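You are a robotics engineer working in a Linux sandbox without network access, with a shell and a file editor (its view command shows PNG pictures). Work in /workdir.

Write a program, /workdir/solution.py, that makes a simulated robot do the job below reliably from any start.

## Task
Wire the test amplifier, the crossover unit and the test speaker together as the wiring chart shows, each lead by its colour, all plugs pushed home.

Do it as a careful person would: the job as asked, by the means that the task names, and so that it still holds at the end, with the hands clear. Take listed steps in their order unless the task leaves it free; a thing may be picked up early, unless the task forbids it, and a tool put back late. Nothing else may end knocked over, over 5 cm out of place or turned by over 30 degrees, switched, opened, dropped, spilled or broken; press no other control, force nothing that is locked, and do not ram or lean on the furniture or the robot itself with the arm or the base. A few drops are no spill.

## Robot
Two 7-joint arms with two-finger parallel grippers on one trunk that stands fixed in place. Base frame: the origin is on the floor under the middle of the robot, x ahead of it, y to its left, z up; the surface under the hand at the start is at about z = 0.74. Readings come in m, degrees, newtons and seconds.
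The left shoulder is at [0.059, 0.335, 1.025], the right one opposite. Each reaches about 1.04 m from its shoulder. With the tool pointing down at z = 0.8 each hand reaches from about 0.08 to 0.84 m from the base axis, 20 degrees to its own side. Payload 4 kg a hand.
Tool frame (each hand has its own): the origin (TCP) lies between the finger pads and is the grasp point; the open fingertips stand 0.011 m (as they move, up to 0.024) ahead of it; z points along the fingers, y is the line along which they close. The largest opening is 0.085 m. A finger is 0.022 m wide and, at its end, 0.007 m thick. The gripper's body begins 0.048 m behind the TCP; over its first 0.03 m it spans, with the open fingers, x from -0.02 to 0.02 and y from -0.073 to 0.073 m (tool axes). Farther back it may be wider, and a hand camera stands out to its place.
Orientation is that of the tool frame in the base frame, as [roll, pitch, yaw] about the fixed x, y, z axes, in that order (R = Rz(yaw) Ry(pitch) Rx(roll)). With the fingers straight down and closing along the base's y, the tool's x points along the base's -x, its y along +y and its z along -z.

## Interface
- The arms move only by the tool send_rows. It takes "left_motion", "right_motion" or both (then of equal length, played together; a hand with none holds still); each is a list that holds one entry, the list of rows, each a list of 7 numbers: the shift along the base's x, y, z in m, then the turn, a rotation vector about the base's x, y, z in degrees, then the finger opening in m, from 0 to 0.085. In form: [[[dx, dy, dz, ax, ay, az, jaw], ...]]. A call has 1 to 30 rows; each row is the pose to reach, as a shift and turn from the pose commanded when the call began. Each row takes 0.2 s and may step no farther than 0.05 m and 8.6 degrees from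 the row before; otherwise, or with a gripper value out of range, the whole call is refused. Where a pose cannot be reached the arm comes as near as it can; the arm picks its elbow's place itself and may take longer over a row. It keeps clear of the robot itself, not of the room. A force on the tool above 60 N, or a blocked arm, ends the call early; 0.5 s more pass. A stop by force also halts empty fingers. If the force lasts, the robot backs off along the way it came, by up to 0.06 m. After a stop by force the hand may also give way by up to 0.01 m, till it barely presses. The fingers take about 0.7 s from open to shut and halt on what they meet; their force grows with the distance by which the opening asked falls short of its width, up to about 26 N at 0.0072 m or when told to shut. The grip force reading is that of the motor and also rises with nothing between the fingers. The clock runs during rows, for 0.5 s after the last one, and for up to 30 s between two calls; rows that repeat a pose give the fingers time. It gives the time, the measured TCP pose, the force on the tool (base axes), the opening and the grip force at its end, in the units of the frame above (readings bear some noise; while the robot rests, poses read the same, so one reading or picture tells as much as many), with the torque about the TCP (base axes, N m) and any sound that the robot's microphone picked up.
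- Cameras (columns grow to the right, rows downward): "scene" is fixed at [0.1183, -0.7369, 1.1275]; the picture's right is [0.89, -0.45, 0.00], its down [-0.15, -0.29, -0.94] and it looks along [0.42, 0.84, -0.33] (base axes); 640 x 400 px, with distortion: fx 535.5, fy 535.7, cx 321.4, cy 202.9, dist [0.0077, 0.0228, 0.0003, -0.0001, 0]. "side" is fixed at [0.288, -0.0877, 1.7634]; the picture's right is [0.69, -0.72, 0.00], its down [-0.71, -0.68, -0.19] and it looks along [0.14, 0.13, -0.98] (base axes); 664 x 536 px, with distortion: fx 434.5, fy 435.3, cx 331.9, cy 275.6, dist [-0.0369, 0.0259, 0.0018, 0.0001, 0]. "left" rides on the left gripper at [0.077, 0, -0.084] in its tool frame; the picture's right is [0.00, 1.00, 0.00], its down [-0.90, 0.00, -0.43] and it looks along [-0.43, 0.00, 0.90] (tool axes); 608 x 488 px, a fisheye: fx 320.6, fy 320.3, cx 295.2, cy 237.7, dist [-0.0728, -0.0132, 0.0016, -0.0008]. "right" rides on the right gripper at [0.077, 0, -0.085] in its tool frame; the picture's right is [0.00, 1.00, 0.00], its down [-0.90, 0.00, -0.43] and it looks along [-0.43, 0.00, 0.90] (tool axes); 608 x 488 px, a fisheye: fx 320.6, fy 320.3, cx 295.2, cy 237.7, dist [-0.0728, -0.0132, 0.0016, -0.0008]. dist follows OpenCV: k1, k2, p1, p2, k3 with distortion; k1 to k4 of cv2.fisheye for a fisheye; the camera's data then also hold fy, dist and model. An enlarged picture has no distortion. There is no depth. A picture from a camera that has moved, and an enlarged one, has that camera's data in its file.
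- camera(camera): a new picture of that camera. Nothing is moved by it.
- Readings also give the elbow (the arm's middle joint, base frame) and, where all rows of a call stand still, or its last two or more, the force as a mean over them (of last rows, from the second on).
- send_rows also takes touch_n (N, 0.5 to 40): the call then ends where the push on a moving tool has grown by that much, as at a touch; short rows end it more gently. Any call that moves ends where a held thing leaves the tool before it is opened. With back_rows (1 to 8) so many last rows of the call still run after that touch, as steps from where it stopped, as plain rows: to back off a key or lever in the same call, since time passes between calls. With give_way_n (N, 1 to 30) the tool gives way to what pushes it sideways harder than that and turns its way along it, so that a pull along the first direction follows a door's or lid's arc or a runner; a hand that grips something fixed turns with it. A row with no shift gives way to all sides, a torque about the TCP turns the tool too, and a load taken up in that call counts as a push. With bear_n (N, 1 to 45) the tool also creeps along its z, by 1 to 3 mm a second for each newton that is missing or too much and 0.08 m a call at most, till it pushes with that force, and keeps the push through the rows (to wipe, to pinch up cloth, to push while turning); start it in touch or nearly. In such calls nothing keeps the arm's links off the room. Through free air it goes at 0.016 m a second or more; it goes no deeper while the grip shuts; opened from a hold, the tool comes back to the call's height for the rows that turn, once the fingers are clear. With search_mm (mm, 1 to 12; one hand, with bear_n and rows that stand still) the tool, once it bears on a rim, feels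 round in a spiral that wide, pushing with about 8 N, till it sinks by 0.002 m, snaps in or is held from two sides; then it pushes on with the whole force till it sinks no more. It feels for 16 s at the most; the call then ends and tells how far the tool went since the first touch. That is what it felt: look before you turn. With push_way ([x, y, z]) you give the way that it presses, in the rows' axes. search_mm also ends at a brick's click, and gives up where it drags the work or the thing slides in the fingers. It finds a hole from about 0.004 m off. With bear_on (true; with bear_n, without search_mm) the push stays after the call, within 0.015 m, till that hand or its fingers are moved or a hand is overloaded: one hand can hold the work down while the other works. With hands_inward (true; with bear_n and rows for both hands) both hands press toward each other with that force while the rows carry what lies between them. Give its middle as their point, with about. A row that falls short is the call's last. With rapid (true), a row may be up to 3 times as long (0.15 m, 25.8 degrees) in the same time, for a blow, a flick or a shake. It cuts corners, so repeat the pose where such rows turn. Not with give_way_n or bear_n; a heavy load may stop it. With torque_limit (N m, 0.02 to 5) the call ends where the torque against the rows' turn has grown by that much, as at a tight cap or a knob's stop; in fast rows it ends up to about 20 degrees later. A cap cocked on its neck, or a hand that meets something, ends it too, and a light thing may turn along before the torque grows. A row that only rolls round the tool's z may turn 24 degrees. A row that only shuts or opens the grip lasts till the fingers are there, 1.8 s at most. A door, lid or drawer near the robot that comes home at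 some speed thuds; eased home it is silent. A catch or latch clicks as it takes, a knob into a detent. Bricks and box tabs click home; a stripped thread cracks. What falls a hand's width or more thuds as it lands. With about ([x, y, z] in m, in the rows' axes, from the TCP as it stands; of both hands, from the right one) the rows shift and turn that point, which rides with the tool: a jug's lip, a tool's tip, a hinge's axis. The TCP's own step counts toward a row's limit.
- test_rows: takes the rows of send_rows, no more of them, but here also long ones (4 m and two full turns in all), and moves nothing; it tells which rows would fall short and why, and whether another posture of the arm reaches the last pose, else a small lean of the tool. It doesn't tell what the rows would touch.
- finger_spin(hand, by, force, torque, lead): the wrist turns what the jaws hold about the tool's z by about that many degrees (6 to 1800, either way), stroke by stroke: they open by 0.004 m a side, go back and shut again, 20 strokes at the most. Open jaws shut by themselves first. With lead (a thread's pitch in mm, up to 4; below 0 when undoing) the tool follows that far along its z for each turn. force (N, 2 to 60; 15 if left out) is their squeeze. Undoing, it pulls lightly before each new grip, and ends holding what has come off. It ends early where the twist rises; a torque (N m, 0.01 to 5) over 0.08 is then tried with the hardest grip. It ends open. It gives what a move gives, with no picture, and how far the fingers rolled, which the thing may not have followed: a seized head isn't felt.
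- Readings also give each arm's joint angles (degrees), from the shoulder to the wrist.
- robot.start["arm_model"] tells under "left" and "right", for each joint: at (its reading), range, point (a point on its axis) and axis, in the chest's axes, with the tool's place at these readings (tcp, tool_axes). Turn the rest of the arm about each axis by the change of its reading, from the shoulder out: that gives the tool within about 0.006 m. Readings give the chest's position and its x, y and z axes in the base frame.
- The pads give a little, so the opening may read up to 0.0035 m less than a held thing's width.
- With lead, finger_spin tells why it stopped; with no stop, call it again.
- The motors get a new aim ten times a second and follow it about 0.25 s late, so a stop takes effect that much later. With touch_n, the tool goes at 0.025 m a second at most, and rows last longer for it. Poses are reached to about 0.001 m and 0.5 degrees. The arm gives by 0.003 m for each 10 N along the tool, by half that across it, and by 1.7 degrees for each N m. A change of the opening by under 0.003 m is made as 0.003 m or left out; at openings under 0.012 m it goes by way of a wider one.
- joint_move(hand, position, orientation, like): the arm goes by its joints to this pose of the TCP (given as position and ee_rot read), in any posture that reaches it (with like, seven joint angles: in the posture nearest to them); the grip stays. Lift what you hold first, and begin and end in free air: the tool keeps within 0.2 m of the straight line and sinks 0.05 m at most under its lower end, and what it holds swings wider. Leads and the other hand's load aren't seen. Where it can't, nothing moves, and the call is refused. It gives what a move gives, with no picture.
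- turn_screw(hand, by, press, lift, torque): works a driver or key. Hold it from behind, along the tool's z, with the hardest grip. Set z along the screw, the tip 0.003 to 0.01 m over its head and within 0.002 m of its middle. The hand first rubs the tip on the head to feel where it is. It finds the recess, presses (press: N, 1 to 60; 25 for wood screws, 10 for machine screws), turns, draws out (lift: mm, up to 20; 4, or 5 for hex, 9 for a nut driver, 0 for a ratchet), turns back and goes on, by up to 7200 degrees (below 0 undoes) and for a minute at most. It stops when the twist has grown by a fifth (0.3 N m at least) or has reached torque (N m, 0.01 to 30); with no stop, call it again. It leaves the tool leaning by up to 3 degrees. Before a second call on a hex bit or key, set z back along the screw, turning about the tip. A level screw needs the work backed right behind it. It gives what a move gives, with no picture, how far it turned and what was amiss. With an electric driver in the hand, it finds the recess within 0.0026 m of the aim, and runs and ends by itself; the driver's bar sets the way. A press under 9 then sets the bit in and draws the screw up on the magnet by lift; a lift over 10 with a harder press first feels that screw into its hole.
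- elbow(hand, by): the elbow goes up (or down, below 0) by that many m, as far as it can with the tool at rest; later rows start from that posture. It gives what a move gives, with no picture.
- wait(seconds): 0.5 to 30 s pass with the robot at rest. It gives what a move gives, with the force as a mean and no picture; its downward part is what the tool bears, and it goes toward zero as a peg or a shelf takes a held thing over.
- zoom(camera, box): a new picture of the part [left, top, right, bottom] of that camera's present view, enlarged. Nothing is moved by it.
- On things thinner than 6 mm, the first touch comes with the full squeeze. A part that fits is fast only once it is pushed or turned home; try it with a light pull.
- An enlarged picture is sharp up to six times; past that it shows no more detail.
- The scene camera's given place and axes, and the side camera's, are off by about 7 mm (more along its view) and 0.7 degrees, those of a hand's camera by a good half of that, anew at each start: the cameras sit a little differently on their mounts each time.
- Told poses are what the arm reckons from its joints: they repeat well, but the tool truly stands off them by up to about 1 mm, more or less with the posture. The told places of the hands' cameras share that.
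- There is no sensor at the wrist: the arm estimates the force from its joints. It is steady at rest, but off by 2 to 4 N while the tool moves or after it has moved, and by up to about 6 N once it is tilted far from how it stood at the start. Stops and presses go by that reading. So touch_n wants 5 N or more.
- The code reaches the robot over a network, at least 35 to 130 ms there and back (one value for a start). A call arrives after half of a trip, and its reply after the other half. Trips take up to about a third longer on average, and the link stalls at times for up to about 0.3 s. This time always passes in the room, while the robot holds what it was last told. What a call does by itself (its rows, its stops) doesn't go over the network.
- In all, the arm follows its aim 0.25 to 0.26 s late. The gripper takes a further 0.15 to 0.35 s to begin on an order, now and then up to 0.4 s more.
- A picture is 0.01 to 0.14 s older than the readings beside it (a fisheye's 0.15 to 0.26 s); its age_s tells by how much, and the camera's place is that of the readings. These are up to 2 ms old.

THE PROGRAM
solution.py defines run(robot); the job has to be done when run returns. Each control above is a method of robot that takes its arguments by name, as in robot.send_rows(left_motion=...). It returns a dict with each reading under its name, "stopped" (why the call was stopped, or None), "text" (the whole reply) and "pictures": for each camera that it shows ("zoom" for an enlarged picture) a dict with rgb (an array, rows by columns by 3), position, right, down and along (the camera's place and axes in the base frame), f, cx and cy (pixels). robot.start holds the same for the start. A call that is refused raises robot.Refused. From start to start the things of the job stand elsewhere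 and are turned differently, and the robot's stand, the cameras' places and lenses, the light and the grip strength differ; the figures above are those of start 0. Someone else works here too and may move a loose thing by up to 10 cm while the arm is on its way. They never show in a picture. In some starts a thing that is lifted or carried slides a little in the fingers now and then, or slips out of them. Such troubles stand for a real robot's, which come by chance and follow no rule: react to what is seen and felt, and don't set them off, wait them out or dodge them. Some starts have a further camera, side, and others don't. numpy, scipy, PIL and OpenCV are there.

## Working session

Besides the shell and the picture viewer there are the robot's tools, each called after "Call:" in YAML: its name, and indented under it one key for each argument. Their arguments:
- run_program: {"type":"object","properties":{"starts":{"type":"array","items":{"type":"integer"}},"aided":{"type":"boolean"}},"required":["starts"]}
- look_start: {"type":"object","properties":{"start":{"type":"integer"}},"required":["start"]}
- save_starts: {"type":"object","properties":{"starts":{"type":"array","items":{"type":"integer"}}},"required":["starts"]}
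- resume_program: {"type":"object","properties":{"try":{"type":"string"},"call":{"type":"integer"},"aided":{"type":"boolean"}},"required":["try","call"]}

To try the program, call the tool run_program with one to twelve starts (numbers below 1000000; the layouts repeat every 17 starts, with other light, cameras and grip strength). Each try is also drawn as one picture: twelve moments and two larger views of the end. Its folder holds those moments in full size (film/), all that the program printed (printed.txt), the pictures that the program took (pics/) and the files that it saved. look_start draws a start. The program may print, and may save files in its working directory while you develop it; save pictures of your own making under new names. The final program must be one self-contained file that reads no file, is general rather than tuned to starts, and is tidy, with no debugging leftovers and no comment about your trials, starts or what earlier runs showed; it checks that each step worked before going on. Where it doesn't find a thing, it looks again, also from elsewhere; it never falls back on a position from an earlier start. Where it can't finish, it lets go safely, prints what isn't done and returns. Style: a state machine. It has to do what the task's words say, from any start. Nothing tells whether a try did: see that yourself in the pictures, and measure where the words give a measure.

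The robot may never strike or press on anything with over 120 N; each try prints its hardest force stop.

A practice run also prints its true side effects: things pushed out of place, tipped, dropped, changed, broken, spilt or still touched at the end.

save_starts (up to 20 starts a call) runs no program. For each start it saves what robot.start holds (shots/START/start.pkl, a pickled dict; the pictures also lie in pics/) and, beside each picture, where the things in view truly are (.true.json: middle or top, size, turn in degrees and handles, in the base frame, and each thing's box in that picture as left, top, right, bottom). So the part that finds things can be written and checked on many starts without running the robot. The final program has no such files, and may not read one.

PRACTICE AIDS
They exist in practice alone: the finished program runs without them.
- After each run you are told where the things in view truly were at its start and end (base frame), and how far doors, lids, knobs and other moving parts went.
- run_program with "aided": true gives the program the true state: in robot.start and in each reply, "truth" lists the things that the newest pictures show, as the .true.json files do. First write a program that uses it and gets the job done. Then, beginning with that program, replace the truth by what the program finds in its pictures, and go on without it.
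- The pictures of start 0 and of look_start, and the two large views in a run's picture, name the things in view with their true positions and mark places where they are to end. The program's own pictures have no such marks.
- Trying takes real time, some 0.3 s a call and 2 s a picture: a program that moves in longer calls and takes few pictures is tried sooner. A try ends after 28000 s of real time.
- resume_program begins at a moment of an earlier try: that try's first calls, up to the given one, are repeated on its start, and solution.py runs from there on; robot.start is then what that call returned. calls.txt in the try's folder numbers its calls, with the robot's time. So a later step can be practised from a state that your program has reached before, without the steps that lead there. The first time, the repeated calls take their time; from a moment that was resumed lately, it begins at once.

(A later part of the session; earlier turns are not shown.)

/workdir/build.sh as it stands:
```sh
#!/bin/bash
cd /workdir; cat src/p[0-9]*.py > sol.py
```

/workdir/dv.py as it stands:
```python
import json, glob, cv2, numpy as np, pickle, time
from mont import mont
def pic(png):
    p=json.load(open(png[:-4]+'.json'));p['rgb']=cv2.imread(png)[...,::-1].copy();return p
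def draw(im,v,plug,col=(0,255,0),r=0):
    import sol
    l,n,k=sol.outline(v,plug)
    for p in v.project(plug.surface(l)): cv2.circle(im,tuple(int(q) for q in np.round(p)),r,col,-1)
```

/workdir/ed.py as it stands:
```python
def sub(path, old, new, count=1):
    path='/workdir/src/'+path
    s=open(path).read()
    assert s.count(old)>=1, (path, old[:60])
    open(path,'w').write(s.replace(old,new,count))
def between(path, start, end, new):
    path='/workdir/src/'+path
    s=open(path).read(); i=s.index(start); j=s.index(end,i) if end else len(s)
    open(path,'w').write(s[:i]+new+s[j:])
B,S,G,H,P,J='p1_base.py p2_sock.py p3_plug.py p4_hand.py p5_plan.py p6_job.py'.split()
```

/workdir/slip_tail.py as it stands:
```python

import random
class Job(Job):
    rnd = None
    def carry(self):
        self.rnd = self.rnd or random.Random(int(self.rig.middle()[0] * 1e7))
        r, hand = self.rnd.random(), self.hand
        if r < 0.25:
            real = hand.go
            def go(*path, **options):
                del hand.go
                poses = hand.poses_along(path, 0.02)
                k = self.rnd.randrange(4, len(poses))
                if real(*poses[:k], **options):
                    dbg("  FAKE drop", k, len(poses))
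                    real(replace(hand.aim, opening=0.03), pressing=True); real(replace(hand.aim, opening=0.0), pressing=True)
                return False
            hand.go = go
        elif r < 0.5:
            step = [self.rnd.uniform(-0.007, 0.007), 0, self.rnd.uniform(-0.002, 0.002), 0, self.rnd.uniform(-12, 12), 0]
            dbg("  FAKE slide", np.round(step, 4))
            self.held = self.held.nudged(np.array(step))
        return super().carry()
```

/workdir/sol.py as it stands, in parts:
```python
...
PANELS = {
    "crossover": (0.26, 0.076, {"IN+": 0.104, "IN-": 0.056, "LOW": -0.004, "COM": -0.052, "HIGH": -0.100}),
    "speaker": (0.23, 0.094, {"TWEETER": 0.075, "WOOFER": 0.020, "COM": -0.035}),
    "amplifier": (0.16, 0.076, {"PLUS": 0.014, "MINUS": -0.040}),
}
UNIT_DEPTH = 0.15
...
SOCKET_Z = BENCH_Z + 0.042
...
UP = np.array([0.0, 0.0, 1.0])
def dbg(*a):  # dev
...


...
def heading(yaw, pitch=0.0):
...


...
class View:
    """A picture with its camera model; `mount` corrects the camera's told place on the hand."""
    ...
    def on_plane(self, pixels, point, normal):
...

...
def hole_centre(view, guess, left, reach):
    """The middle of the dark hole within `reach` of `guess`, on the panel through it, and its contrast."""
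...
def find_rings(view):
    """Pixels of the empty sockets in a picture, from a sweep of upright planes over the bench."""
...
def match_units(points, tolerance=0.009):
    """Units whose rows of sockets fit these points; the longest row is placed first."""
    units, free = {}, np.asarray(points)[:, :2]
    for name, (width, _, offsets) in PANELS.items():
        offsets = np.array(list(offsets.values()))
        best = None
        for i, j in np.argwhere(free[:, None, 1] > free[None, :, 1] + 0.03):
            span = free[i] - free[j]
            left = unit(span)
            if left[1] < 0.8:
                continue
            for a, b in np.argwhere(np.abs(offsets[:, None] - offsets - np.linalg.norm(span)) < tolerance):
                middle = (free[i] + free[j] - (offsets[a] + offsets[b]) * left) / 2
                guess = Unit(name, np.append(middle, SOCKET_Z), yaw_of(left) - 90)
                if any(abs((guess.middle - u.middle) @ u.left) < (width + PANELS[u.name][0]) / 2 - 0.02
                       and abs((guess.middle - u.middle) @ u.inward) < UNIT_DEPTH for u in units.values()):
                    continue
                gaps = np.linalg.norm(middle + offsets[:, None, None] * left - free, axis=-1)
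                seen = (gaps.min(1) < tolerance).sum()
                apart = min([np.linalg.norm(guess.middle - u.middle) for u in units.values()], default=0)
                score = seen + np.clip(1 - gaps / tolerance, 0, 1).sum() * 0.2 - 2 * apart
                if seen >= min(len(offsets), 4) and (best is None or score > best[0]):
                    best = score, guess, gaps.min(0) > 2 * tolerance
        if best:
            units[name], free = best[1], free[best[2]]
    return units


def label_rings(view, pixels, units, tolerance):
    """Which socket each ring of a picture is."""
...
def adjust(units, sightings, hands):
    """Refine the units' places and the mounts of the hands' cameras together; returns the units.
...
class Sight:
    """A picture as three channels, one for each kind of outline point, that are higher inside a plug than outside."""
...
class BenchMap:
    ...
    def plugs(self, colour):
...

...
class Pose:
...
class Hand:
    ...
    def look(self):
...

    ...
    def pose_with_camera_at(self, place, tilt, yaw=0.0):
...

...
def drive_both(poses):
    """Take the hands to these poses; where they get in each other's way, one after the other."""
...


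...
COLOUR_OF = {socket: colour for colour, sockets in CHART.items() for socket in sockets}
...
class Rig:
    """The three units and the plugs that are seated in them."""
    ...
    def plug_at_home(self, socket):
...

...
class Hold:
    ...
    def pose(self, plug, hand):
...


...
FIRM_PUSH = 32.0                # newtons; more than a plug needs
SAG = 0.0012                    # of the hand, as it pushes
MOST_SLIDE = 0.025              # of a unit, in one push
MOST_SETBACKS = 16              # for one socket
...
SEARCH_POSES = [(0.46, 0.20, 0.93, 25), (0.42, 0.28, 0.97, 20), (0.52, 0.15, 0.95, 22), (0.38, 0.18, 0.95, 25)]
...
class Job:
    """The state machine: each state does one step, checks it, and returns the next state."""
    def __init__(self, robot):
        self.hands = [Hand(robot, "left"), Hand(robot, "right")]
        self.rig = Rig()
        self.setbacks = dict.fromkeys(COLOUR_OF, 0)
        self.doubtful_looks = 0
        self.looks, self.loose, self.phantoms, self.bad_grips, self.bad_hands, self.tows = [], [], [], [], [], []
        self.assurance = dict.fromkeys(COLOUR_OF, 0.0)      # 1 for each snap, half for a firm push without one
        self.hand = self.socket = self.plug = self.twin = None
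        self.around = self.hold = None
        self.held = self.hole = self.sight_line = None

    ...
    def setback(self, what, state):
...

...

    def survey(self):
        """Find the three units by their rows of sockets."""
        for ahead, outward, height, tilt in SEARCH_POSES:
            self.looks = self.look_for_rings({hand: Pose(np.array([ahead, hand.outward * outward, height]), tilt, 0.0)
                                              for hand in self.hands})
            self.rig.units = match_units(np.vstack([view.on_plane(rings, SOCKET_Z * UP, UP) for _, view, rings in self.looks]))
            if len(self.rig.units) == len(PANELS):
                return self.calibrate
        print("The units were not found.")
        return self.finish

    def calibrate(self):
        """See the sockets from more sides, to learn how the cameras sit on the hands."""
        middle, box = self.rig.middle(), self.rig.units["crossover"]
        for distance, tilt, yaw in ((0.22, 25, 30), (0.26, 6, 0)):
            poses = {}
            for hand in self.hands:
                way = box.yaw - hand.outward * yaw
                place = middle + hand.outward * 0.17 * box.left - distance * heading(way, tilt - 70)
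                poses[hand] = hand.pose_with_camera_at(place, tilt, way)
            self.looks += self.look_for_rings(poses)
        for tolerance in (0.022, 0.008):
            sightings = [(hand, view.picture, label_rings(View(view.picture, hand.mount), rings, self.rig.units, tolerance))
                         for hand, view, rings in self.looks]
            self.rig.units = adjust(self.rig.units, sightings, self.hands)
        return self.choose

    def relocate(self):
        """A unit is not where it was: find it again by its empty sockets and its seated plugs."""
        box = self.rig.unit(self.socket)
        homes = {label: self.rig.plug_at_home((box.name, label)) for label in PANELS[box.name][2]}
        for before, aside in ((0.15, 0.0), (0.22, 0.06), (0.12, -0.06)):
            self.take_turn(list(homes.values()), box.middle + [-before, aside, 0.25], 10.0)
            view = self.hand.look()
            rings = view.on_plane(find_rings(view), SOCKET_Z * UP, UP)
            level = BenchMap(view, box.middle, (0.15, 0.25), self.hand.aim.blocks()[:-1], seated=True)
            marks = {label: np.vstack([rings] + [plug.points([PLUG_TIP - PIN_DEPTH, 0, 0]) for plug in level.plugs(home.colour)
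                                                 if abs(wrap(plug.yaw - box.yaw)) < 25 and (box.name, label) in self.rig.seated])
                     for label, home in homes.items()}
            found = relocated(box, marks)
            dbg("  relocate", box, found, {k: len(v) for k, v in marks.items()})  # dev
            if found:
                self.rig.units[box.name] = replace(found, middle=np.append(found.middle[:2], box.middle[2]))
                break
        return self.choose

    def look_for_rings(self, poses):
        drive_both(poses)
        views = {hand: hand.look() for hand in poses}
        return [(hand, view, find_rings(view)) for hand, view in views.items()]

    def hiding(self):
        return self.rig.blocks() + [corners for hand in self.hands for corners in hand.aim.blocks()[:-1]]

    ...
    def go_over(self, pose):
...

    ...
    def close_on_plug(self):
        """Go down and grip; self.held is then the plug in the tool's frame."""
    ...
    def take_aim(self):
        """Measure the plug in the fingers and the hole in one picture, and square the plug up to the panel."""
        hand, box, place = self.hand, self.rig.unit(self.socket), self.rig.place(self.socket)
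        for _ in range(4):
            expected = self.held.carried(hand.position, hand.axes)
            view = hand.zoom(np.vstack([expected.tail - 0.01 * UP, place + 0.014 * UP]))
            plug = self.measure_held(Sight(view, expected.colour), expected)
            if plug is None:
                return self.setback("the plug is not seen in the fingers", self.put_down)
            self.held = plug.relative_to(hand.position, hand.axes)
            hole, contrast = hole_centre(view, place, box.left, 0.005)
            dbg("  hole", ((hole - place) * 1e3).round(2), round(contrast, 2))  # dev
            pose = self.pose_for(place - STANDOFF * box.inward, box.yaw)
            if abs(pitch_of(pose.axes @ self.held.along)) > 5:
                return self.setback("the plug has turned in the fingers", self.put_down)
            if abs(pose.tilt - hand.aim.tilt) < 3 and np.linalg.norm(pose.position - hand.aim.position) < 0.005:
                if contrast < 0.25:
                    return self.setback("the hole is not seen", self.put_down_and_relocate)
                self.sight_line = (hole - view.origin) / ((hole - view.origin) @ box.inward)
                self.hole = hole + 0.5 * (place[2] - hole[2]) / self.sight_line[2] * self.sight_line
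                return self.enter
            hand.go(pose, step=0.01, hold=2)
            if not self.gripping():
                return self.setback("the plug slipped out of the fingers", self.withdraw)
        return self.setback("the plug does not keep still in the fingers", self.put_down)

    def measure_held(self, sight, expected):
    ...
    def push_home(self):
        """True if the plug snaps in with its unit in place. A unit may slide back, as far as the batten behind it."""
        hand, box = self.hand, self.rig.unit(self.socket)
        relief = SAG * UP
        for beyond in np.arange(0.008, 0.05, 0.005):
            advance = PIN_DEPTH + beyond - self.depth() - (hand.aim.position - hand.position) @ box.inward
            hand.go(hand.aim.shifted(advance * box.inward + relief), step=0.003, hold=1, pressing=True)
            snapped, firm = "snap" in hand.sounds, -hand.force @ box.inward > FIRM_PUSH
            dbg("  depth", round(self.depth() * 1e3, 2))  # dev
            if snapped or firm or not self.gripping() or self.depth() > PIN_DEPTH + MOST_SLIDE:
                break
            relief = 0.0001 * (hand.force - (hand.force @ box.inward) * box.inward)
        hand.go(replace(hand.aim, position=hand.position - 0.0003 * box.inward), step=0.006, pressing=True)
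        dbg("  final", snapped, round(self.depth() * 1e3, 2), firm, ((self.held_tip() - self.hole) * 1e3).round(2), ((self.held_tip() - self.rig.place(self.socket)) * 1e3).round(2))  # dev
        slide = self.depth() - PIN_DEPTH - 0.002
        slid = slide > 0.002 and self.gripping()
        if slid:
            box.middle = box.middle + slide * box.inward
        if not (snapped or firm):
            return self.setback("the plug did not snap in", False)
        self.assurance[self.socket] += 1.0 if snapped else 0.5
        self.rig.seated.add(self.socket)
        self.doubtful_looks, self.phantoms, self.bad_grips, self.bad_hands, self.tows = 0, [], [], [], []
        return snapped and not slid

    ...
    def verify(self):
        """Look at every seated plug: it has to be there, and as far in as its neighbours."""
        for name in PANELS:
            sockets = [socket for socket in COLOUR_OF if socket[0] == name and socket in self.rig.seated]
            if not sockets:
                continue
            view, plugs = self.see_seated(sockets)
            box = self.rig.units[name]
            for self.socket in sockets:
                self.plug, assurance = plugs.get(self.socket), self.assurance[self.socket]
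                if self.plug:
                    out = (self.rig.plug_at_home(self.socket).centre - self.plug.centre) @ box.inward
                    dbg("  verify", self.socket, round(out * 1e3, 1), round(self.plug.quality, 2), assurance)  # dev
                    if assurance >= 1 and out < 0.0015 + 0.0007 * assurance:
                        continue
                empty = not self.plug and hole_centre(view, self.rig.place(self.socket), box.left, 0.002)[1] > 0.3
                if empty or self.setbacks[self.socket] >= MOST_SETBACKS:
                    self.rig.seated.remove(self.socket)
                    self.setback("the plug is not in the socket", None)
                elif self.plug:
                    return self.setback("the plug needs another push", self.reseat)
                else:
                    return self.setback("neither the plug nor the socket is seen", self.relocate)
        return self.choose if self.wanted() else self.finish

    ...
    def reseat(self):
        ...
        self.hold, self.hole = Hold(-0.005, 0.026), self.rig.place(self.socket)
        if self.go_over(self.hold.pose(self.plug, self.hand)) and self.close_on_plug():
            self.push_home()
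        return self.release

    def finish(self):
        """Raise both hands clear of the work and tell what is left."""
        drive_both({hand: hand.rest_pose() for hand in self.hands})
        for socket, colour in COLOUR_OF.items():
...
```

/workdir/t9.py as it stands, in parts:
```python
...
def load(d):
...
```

```bash
cd /workdir && for d in runs/021_*; do echo == $d; grep -v "^   go" $d/log.txt | awk '/FAKE slide/{p=1} p&&/FAKE|held|slid|final|SETBACK|depth/{printf "%s |", $0} p&&/final|SETBACK/{p=0; print ""}' | sed 's/  */ /g' | cut -c1-330; done; python3 - <<'EOF'
import json,glob
for s in range(17):
    f=glob.glob(f'/workdir/shots/{s}/pics/*scene*.true.json')+glob.glob(f'/workdir/shots/{s}/*scene*.true.json')
    if s==0: print(f, [ (t.get('name')) for t in (json.load(open(f[0])) if isinstance(json.load(open(f[0])),list) else json.load(open(f[0]))['things'])])
EOF
```

```text
== runs/021_start68
 FAKE slide [ 5.0000e-03 0.0000e+00 -1.6000e-03 0.0000e+00 5.0124e+00 0.0000e+00] | held [-2.44 -1. -0.48] -0.4 -2.9 -2 0.95 | depth 8.02 | depth 15.01 | depth 16.6 | depth 21.42 | final True 21.76 False [21.76 0.48 -2.74] [22.26 0.5 -2.44] |
 FAKE slide [ 0.0027 0. -0. 0. 2.0835 0. ] | held [-1.61 -0.74 -0.35] -0.2 -0.8 -1 0.81 | depth 6.63 | depth 13.74 | depth 18.26 | final True 18.33 False [ 1.833e+01 1.000e-02 -9.600e-01] [19.51 -0.23 -0.33] |
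 FAKE slide [ 5.6000e-03 0.0000e+00 2.0000e-03 0.0000e+00 -6.3857e+00 0.0000e+00] | held [-6.05 -0.9 -0.8 ] -0.2 2.4 -6 0.75 | held [-0.9 0.12 -0.33] -0.1 2.9 -5 0.91 | depth 7.92 | depth 15.2 | final True 15.09 False [15.09 -0.4 0.76] [16.39 -0.35 1.32] |
== runs/021_start73
 FAKE slide [-5.900e-03 0.000e+00 5.000e-04 0.000e+00 -1.473e+00 0.000e+00] | held [5.83 1.03 1.12] 0.0 1.0 -7 0.91 | held [-0.01 -0.19 -0.56] 0.1 0.6 -7 0.9 | depth 8.93 | depth 17.1 | final True 17.1 False [17.1 -0.16 0.35] [18.3 0.08 0.93] |
 FAKE slide [ 6.1000e-03 0.0000e+00 -1.4000e-03 0.0000e+00 -8.6403e+00 0.0000e+00] | held [-2.36 0.86 0.57] 0.5 2.4 13 0.65 | slid [-6.34 0.98 1.4 ] -0.1 6.5 10 0.83 | held [-0.02 -0.03 -0.37] -0.0 2.0 10 0.91 | depth 6.8 | depth 17.98 | final True 17.91 False [17.9 -0.72 -0.36] [19.33 0.11 0.27] |
 FAKE slide [-5.5000e-03 0.0000e+00 1.4000e-03 0.0000e+00 9.6298e+00 0.0000e+00] | held [ 1.52 -0.9 -0.01] 1.7 6.8 -9 0.39 | slid [ 6.48 -0.29 -3.16] -0.2 -6.1 -10 0.91 | held [ 0.34 0.04 -0.16] 0.0 0.2 -8 0.91 | depth 7.62 | depth 15.78 | depth 20.57 | final True 20.71 False [20.71 -1.18 -2.35] [21.08 -0.56 -2.13] |
== runs/021_start74
 FAKE slide [-4.4000e-03 0.0000e+00 2.0000e-04 0.0000e+00 -6.2056e+00 0.0000e+00] | held [ 3.32 -1.26 1.22] -0.3 2.4 -1 0.76 | depth 5.17 | depth 16.07 | final True 16.0 False [16. 0.11 -0.96] [16.13 0.49 -0.9 ] |
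 FAKE slide [ 5.4000e-03 0.0000e+00 -5.0000e-04 0.0000e+00 7.0591e+00 0.0000e+00] | held [-2.53 -1.41 -1.04] 0.8 -4.7 -3 0.94 | held [-0.09 -0.06 0.02] -0.2 -0.6 -1 0.96 | depth 7.88 | depth 14.63 | depth 20.86 | final True 20.95 False [20.95 0.57 -2.07] [21.31 0.52 -1.87] |
 FAKE slide [-1.1000e-03 0.0000e+00 -3.0000e-04 0.0000e+00 7.6218e+00 0.0000e+00] | held [ 1.99 -1.64 -1.24] 0.1 -5.6 1 0.94 | held [ 0.58 -0.23 -0.06] 0.1 -0.4 0 0.92 | depth 7.9 | depth 16.16 | depth 22.68 | final True 22.75 False [22.67 1.97 -1.25] [23.03 1.32 -1.07] |
 FAKE slide [ 6.000e-03 0.000e+00 1.000e-04 0.000e+00 -5.984e-01 0.000e+00] | held [-4.65 -1.28 -0.75] 0.2 1.7 -2 0.93 | held [-0.18 -0.04 -0.27] 0.1 0.3 -2 0.94 | depth 6.97 | depth 18.69 | final True 18.78 False [18.78 -0.23 -0.76] [18.72 -0.48 -0.79] |
== runs/021_start77
 FAKE slide [ 5.7000e-03 0.0000e+00 -1.8000e-03 0.0000e+00 4.3242e+00 0.0000e+00] | held [-3.57 -0.21 -0.72] -0.0 -2.0 3 0.81 | depth 8.06 | depth 16.89 | depth 21.39 | final True 21.5 False [21.5 0.3 -2.95] [21.46 0.74 -2.97] |
== runs/021_start79
 FAKE slide [-6.4000e-03 0.0000e+00 6.0000e-04 0.0000e+00 -2.2959e+00 0.0000e+00] | held [5.73 0.36 0.94] -0.4 0.0 -6 0.8 | held [ 0.55 -0.01 -0.5 ] 0.1 0.6 -3 0.83 | depth 6.35 | depth 17.09 | final True 16.98 False [16.98 -0.02 -0.18] [17.59 0.23 0.1 ] |
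 FAKE slide [-5.00000e-03 0.00000e+00 -1.30000e-03 0.00000e+00 1.04707e+01 | held [-0.1 1.04 -0.09] 1.8 7.1 3 0.54 | slid [ 7.31 1.77 -2.23] 0.4 -1.9 -4 0.87 | held [ 0.11 -0.04 -0.38] -0.0 0.2 -6 0.86 | depth 7.67 | depth 16.22 | depth 20.77 | final True 20.87 False [20.87 0.06 -2.76] [20.38 -0.1 -3.07] |
 FAKE slide [-0.0047 0. -0.002 0. 0.8985 0. ] | held [5.95 1.82 0.03] 0.2 -0.3 -13 0.9 | held [ 1. -0.18 -0.25] -0.0 0.6 -13 0.89 | depth 7.83 | depth 17.88 | depth 24.51 | final True 24.52 False [24.53 -2.49 -2.26] [24.35 -2.69 -2.35] |
 FAKE slide [5.5000e-03 0.0000e+00 1.6000e-03 0.0000e+00 3.7132e+00 0.0000e+00] | held [-4.97 0.22 -1.26] -0.2 1.3 -1 0.93 | held [ 0.17 0.09 -0.65] -0.0 0.3 -3 0.92 | depth 6.43 | depth 17.91 | final True 17.93 False [17.93 0.16 -0.53] [18.2 0. -0.37] |
== runs/021_start80
 FAKE slide [9.0000e-04 0.0000e+00 2.0000e-04 0.0000e+00 5.9153e+00 0.0000e+00] | held [ 0.59 0.8 -1.24] -1.4 -1.3 26 0.84 | depth 5.52 | SETBACK the plug slipped out of the fingers |
== runs/021_start81
 FAKE slide [-5.9000e-03 0.0000e+00 2.0000e-04 0.0000e+00 1.8959e+00 0.0000e+00] | held [ 6.46 -0.76 -0.2 ] -0.1 -1.7 -4 0.99 | held [ 0.31 0.03 -0.89] 0.1 -0.4 -8 0.92 | depth 7.5 | depth 15.35 | depth 19.51 | final True 19.58 False [19.58 -0.09 -0.86] [19.99 0.83 -0.63] |
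 FAKE slide [-4.2000e-03 0.0000e+00 1.5000e-03 0.0000e+00 1.5565e+00 0.0000e+00] | held [ 3.17 -0.8 -0.8 ] 0.1 -2.2 9 0.87 | depth 6.37 | depth 17.15 | final True 17.15 False [17.12 0.97 0.02] [17.31 1.25 0.14] |
 FAKE slide [ 1.0000e-04 0.0000e+00 1.5000e-03 0.0000e+00 -8.3631e+00 0.0000e+00] | held [-1.71 -0.48 0.17] 0.3 2.1 0 0.8 | depth 4.02 | depth 12.15 | depth 17.18 | depth 18.43 | depth 28.76 | depth 28.83 | depth 30.12 | final False 30.06 True [29.84 4.85 -1.72] [30.16 5.79 -1.57] |
 FAKE slide [-4.3000e-03 0.0000e+00 5.0000e-04 0.0000e+00 4.3869e+00 0.0000e+00] | held [ 5.28 -0.29 -0.7 ] -0.0 -3.4 -3 0.91 | held [ 1.15 0.04 -1.28] 0.1 -0.0 -4 0.93 | depth 6.42 | depth 18.02 | final True 18.05 False [18.06 -0.07 0.04] [16.53 -0.34 -0.75] |
 FAKE slide [-5.3000e-03 0.0000e+00 -1.7000e-03 0.0000e+00 7.9816e+00 0.0000e+00] | held [ 1.03 -0.99 0.01] 1.0 -1.1 -8 0.54 | slid [ 5.5 -0.66 0.08] 0.1 -7.4 0 0.72 | held [ 0.28 0.14 -0.22] -0.0 -0.2 -1 0.75 | depth 6.66 | depth 17.87 | final True 17.9 False [17.9 -0. 0.2] [16.43 -0.47 -0.58] |
 FAKE slide [ 2.500e-03 0.000e+00 -8.000e-04 0.000e+00 -9.501e-01 0.000e+00] | held [-0.92 -0.44 -0.5 ] 0.7 2.2 -3 0.95 | depth 7.67 | depth 19.31 | final True 19.37 False [19.28 1.86 -1.08] [18.98 2.64 -1.19] |
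 FAKE slide [-1.80000e-03 0.00000e+00 1.50000e-03 0.00000e+00 1.06868e+01 | held [ 1.68 -0.82 0.09] -0.9 2.1 -2 0.38 | slid [ 2.17 -0.57 -3.44] -0.0 -6.8 -2 0.94 | held [ 0.07 -0.08 -0.34] 0.0 0.2 -4 0.92 | depth 7.01 | depth 19.26 | final True 19.37 False [19.37 0.36 -0.78] [18.34 -0.12 -1.32] |
== runs/021_start82
 FAKE slide [-3.4000e-03 0.0000e+00 1.4000e-03 0.0000e+00 -4.0805e+00 0.0000e+00] | held [ 2.29 -0.27 -0.05] -0.2 1.3 0 0.78 | depth 4.69 | depth 13.17 | depth 20.43 | depth 24.24 | depth 28.65 | depth 31.21 | depth 35.55 | depth 35.59 | final False 35.64 True [ 34.89 -10. -2.11] [35.38 -9.88 -1.9 ] |
 FAKE slide [ 6.9000e-03 0.0000e+00 -3.0000e-04 0.0000e+00 -3.2479e+00 0.0000e+00] | held [-4.58 -1.23 -0.42] 0.5 4.1 -3 0.9 | held [-0. -0.09 -0.14] -0.0 0.9 -2 0.94 | depth 7.61 | depth 15.62 | depth 20.38 | final True 20.68 False [20.68 -0.59 -1.78] [20.88 -0.71 -1.67] |
 FAKE slide [-5.20000e-03 0.00000e+00 3.00000e-04 0.00000e+00 1.10498e+01 | held [ 1.73 -0.51 0.22] -1.5 2.8 0 0.42 | slid [ 6.95 -0.98 -3.08] -0.2 -6.8 1 0.87 | held [ 0.11 -0.4 -0.38] -0.1 -0.0 -1 0.93 | depth 7.27 | depth 16.49 | depth 17.16 | depth 21.36 | final True 21.61 False [21.61 -1. -2.82] [21.98 -0.72 -2.61] |
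['/workdir/shots/0/pics/000_scene.true.json'] ['black lead', 'black plug', 'black plug', 'red lead', 'red plug', 'red plug', 'blue lead', 'blue plug', 'blue plug', 'green lead', 'green plug', 'green plug', 'yellow lead', 'yellow plug', 'yellow plug', 'test speaker']
```

```bash
cd /workdir && cp -r src src_v5 && python3 - <<'EOF'
from ed import *
sub(S,'''                if any(abs((guess.middle - u.middle) @ u.left) < (width + PANELS[u.name][0]) / 2 - 0.02
                       and abs((guess.middle - u.middle) @ u.inward) < UNIT_DEPTH for u in units.values()):
                    continue
''','''                if any(abs((guess.middle - u.middle) @ u.left) < (width + PANELS[u.name][0]) / 2 - 0.04
                       for u in units.values()):
                    continue
''')
sub(S,'''"""Units whose rows of sockets fit these points; the longest row is placed first."""''','''"""Units, side by side, whose rows of sockets fit these points; the longest row is placed first."""''')
between(J,'    def survey(self):','    def relocate(self):','''    def survey(self):
        """Find the three units by their rows of sockets."""
        if not self.search_poses:
            print("The units were not found.")
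            return self.finish
        ahead, outward, height, tilt = self.search_poses.pop(0)
        self.look_for_rings({hand: Pose(np.array([ahead, hand.outward * outward, height]), tilt, 0.0) for hand in self.hands})
        return self.calibrate if self.place_units() else self.survey

    def calibrate(self):
        """See the sockets from more sides, to bear them out and to learn how the cameras sit on the hands."""
        middle, box = self.rig.middle(), self.rig.units["crossover"]
        for distance, tilt, yaw in ((0.22, 25, 30), (0.26, 6, 0)):
            poses = {}
            for hand in self.hands:
                way = box.yaw - hand.outward * yaw
                place = middle + hand.outward * 0.17 * box.left - distance * heading(way, tilt - 70)
                poses[hand] = hand.pose_with_camera_at(place, tilt, way)
            self.look_for_rings(poses)
        for tolerance in (0.022, 0.008):
            if not self.place_units():
                return self.survey
            sightings = [(hand, picture, label_rings(View(picture, hand.mount), rings, self.rig.units, tolerance))
                         for hand, picture, rings in self.looks]
            self.rig.units = adjust(self.rig.units, sightings, self.hands)
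        seen = [socket for _, _, rings in sightings for socket, _ in rings]
        dbg("  seen", [seen.count(socket) for socket in COLOUR_OF])  # dev
        return self.choose if all(seen.count(socket) >= 2 for socket in COLOUR_OF) else self.survey

    def look_for_rings(self, poses):
        drive_both(poses)
        for hand in poses:
            view = hand.look()
            self.looks.append((hand, view.picture, find_rings(view)))

    def place_units(self):
        """Fit the units to all the rings seen so far; True if none is missing."""
        self.rig.units = match_units(np.vstack([View(picture, hand.mount).on_plane(rings, SOCKET_Z * UP, UP)
                                                for hand, picture, rings in self.looks]))
        return len(self.rig.units) == len(PANELS)

''')
between(J,'''    def look_for_rings(self, poses):
        drive_both(poses)
        views =''','    def hiding(self)','')
sub(J,'''        self.doubtful_looks = 0
''','''        self.search_poses, self.doubtful_looks = list(SEARCH_POSES), 0
''')
sub(J,'''SAG = 0.0012                    # of the hand, as it pushes
''','')
sub(J,'''        relief = SAG * UP
''','''        relief = np.zeros(3)
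''')
sub(J,'''            plug = self.measure_held(Sight(view, expected.colour), expected)
''','''            import pickle, os; pickle.dump((view.picture, hand.mount, expected.colour, expected.centre, expected.axes, expected.roll, _, place), open("held%03d.pkl" % len([f for f in os.listdir(".") if f.startswith("held")]), "wb"))  # dev
            plug = self.measure_held(Sight(view, expected.colour), expected)
''')
EOF
./build.sh; cat > t_survey2.py <<'EOF'
import sol, glob, sys, numpy as np, cv2, pickle, os, time, re
from dv import pic
from sol import *
sol.dbg=lambda *a:None
class H:
    def __init__(s): s.mount=np.zeros(6)
cache=pickle.load(open('rings.pkl','rb')) if os.path.exists('rings.pkl') else {}
for d in sorted(sum([glob.glob(a) for a in sys.argv[1:]],[])):
    fs=[f for f in sorted(glob.glob(d+'/pics/*.png')) if not f.split('/')[-1].startswith('000') and ('left' in f or 'right' in f)][:6]
    if len(fs)<6: continue
    hands={'left':H(),'right':H()}
    j=Job.__new__(Job); j.rig=Rig(); j.hands=list(hands.values()); looks=[]
    for f in fs:
        p=pic(f)
        if f not in cache: cache[f]=find_rings(View(p))
        looks.append((hands['left' if 'left' in f else 'right'],p,cache[f]))
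    j.looks=looks[:2]; ok=j.place_units(); first={k:u.middle for k,u in j.rig.units.items()}
    j.looks=looks; t=time.time()
    for tolerance in (0.022,0.008):
        assert j.place_units(), d
        s=[(h,p,label_rings(View(p,h.mount),r,j.rig.units,tolerance)) for h,p,r in j.looks]
        j.rig.units=adjust(j.rig.units,s,j.hands)
    seen=[k for _,_,r in s for k,_ in r]
    old=[l for l in open(d+'/log.txt') if 'adjust' in l][1]
    old=np.array([[float(x) for x in m.split(',')] for m in re.findall(r'\(array\(\[([^\]]*)\]\)',old)])
    new=np.array([u.middle for u in j.rig.units.values()])
    print(d,ok,min(seen.count(k) for k in COLOUR_OF),'first %.3f'%max(np.linalg.norm(first[k]-j.rig.units[k].middle) for k in first),'vs old %.4f'%np.abs(old-new).max(),'%.1fs'%(time.time()-t),flush=True)
pickle.dump(cache,open('rings.pkl','wb'))
EOF
timeout 570 python3 t_survey2.py 'runs/021_*' 'runs/020_*' 'runs/018_*' 'runs/017_*'
```

```text
runs/017_start35 True 3 first 0.006 vs old 0.0000 0.3s
runs/017_start36 True 3 first 0.010 vs old 0.0000 0.3s
runs/017_start37 True 3 first 0.010 vs old 0.0000 0.3s
runs/017_start39 True 3 first 0.012 vs old 0.0000 0.3s
runs/017_start40 True 3 first 0.005 vs old 0.0000 0.3s
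runs/017_start41 True 3 first 0.003 vs old 0.0000 0.2s
runs/017_start43 True 3 first 0.002 vs old 0.0000 0.3s
runs/017_start44 True 3 first 0.005 vs old 0.0000 0.3s
runs/017_start45 True 3 first 0.005 vs old 0.0000 0.4s
runs/017_start46 True 3 first 0.006 vs old 0.0000 0.3s
runs/017_start47 True 3 first 0.003 vs old 0.0000 0.2s
runs/017_start48 False 2 first 0.435 vs old 0.0012 0.4s
runs/018_start52 True 3 first 0.008 vs old 0.0000 0.3s
runs/018_start53 True 3 first 0.004 vs old 0.0000 0.3s
runs/018_start55 True 3 first 0.008 vs old 0.0000 0.3s
runs/018_start57 True 3 first 0.003 vs old 0.0000 0.3s
runs/018_start58 True 3 first 0.004 vs old 0.0000 0.3s
runs/018_start59 True 3 first 0.011 vs old 0.0000 0.3s
runs/018_start60 True 3 first 0.005 vs old 0.0000 0.3s
runs/018_start61 True 3 first 0.008 vs old 0.0000 0.3s
runs/018_start62 False 2 first 0.008 vs old 0.0012 0.4s
runs/018_start65 True 3 first 0.010 vs old 0.0000 0.3s
runs/018_start66 True 3 first 0.007 vs old 0.0000 0.3s
runs/018_start67 True 3 first 0.007 vs old 0.0000 0.3s
runs/020_start69 True 3 first 0.007 vs old 0.0000 0.3s
runs/020_start70 True 3 first 0.008 vs old 0.0000 0.4s
runs/020_start71 True 3 first 0.007 vs old 0.0000 0.3s
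runs/020_start72 True 3 first 0.009 vs old 0.0000 0.3s
runs/020_start75 True 3 first 0.005 vs old 0.0000 0.4s
runs/020_start76 True 3 first 0.006 vs old 0.0000 0.3s
runs/020_start78 True 3 first 0.007 vs old 0.0000 0.3s
runs/020_start79 True 3 first 0.012 vs old 0.0000 0.3s
runs/020_start83 True 3 first 0.004 vs old 0.0000 0.3s
runs/020_start84 True 3 first 0.013 vs old 0.0000 0.4s
runs/021_start68 True 3 first 0.004 vs old 0.0000 0.3s
runs/021_start73 True 3 first 0.004 vs old 0.0000 0.3s
runs/021_start74 True 3 first 0.003 vs old 0.0000 0.3s
runs/021_start77 True 3 first 0.003 vs old 0.0000 0.3s
runs/021_start79 True 3 first 0.012 vs old 0.0000 0.3s
runs/021_start80 True 3 first 0.004 vs old 0.3639 0.4s
runs/021_start81 True 3 first 0.009 vs old 0.0000 0.3s
runs/021_start82 True 3 first 0.006 vs old 0.0000 0.3s
```

```bash
cd /workdir && python3 - <<'EOF'
from ed import *
between(J,'''                self.plug, assurance = plugs.get(self.socket), self.assurance[self.socket]''','''                if empty or self.setbacks''','''                self.plug, assurance = plugs.get(self.socket), self.assurance[self.socket]
                hole_shows = hole_centre(view, self.rig.place(self.socket), box.left, 0.002)[1] > 0.3
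                dbg("  holecontrast", self.socket, round(hole_centre(view, self.rig.place(self.socket), box.left, 0.002)[1], 2), self.plug and round(self.plug.quality, 2))  # dev
                empty = hole_shows and (not self.plug or self.plug.quality < 0.6)
                if self.plug and not empty:
                    out = (self.rig.plug_at_home(self.socket).centre - self.plug.centre) @ box.inward
                    dbg("  verify", self.socket, round(out * 1e3, 1), round(self.plug.quality, 2), assurance)  # dev
                    if assurance >= 1 and out < 0.0015 + 0.0007 * assurance:
                        continue
''')
sub(J,'''        if self.go_over(self.hold.pose(self.plug, self.hand)) and self.close_on_plug():
            self.push_home()
        return self.release
''','''        if self.go_over(self.hold.pose(self.plug, self.hand)) and self.close_on_plug():
            self.push_home()
        elif self.hand.width < 0.006:
            self.rig.seated.remove(self.socket)
            return self.setback("the plug is not in the socket", self.withdraw)
        return self.release
''')
EOF
sed -e 's/elif r < 0.5:/elif r < 0.0:/' slip_tail.py > drop_tail.py; ./build.sh; cat sol.py drop_tail.py > solution.py; python3 -c "import solution"
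```

```text
(no output)
```

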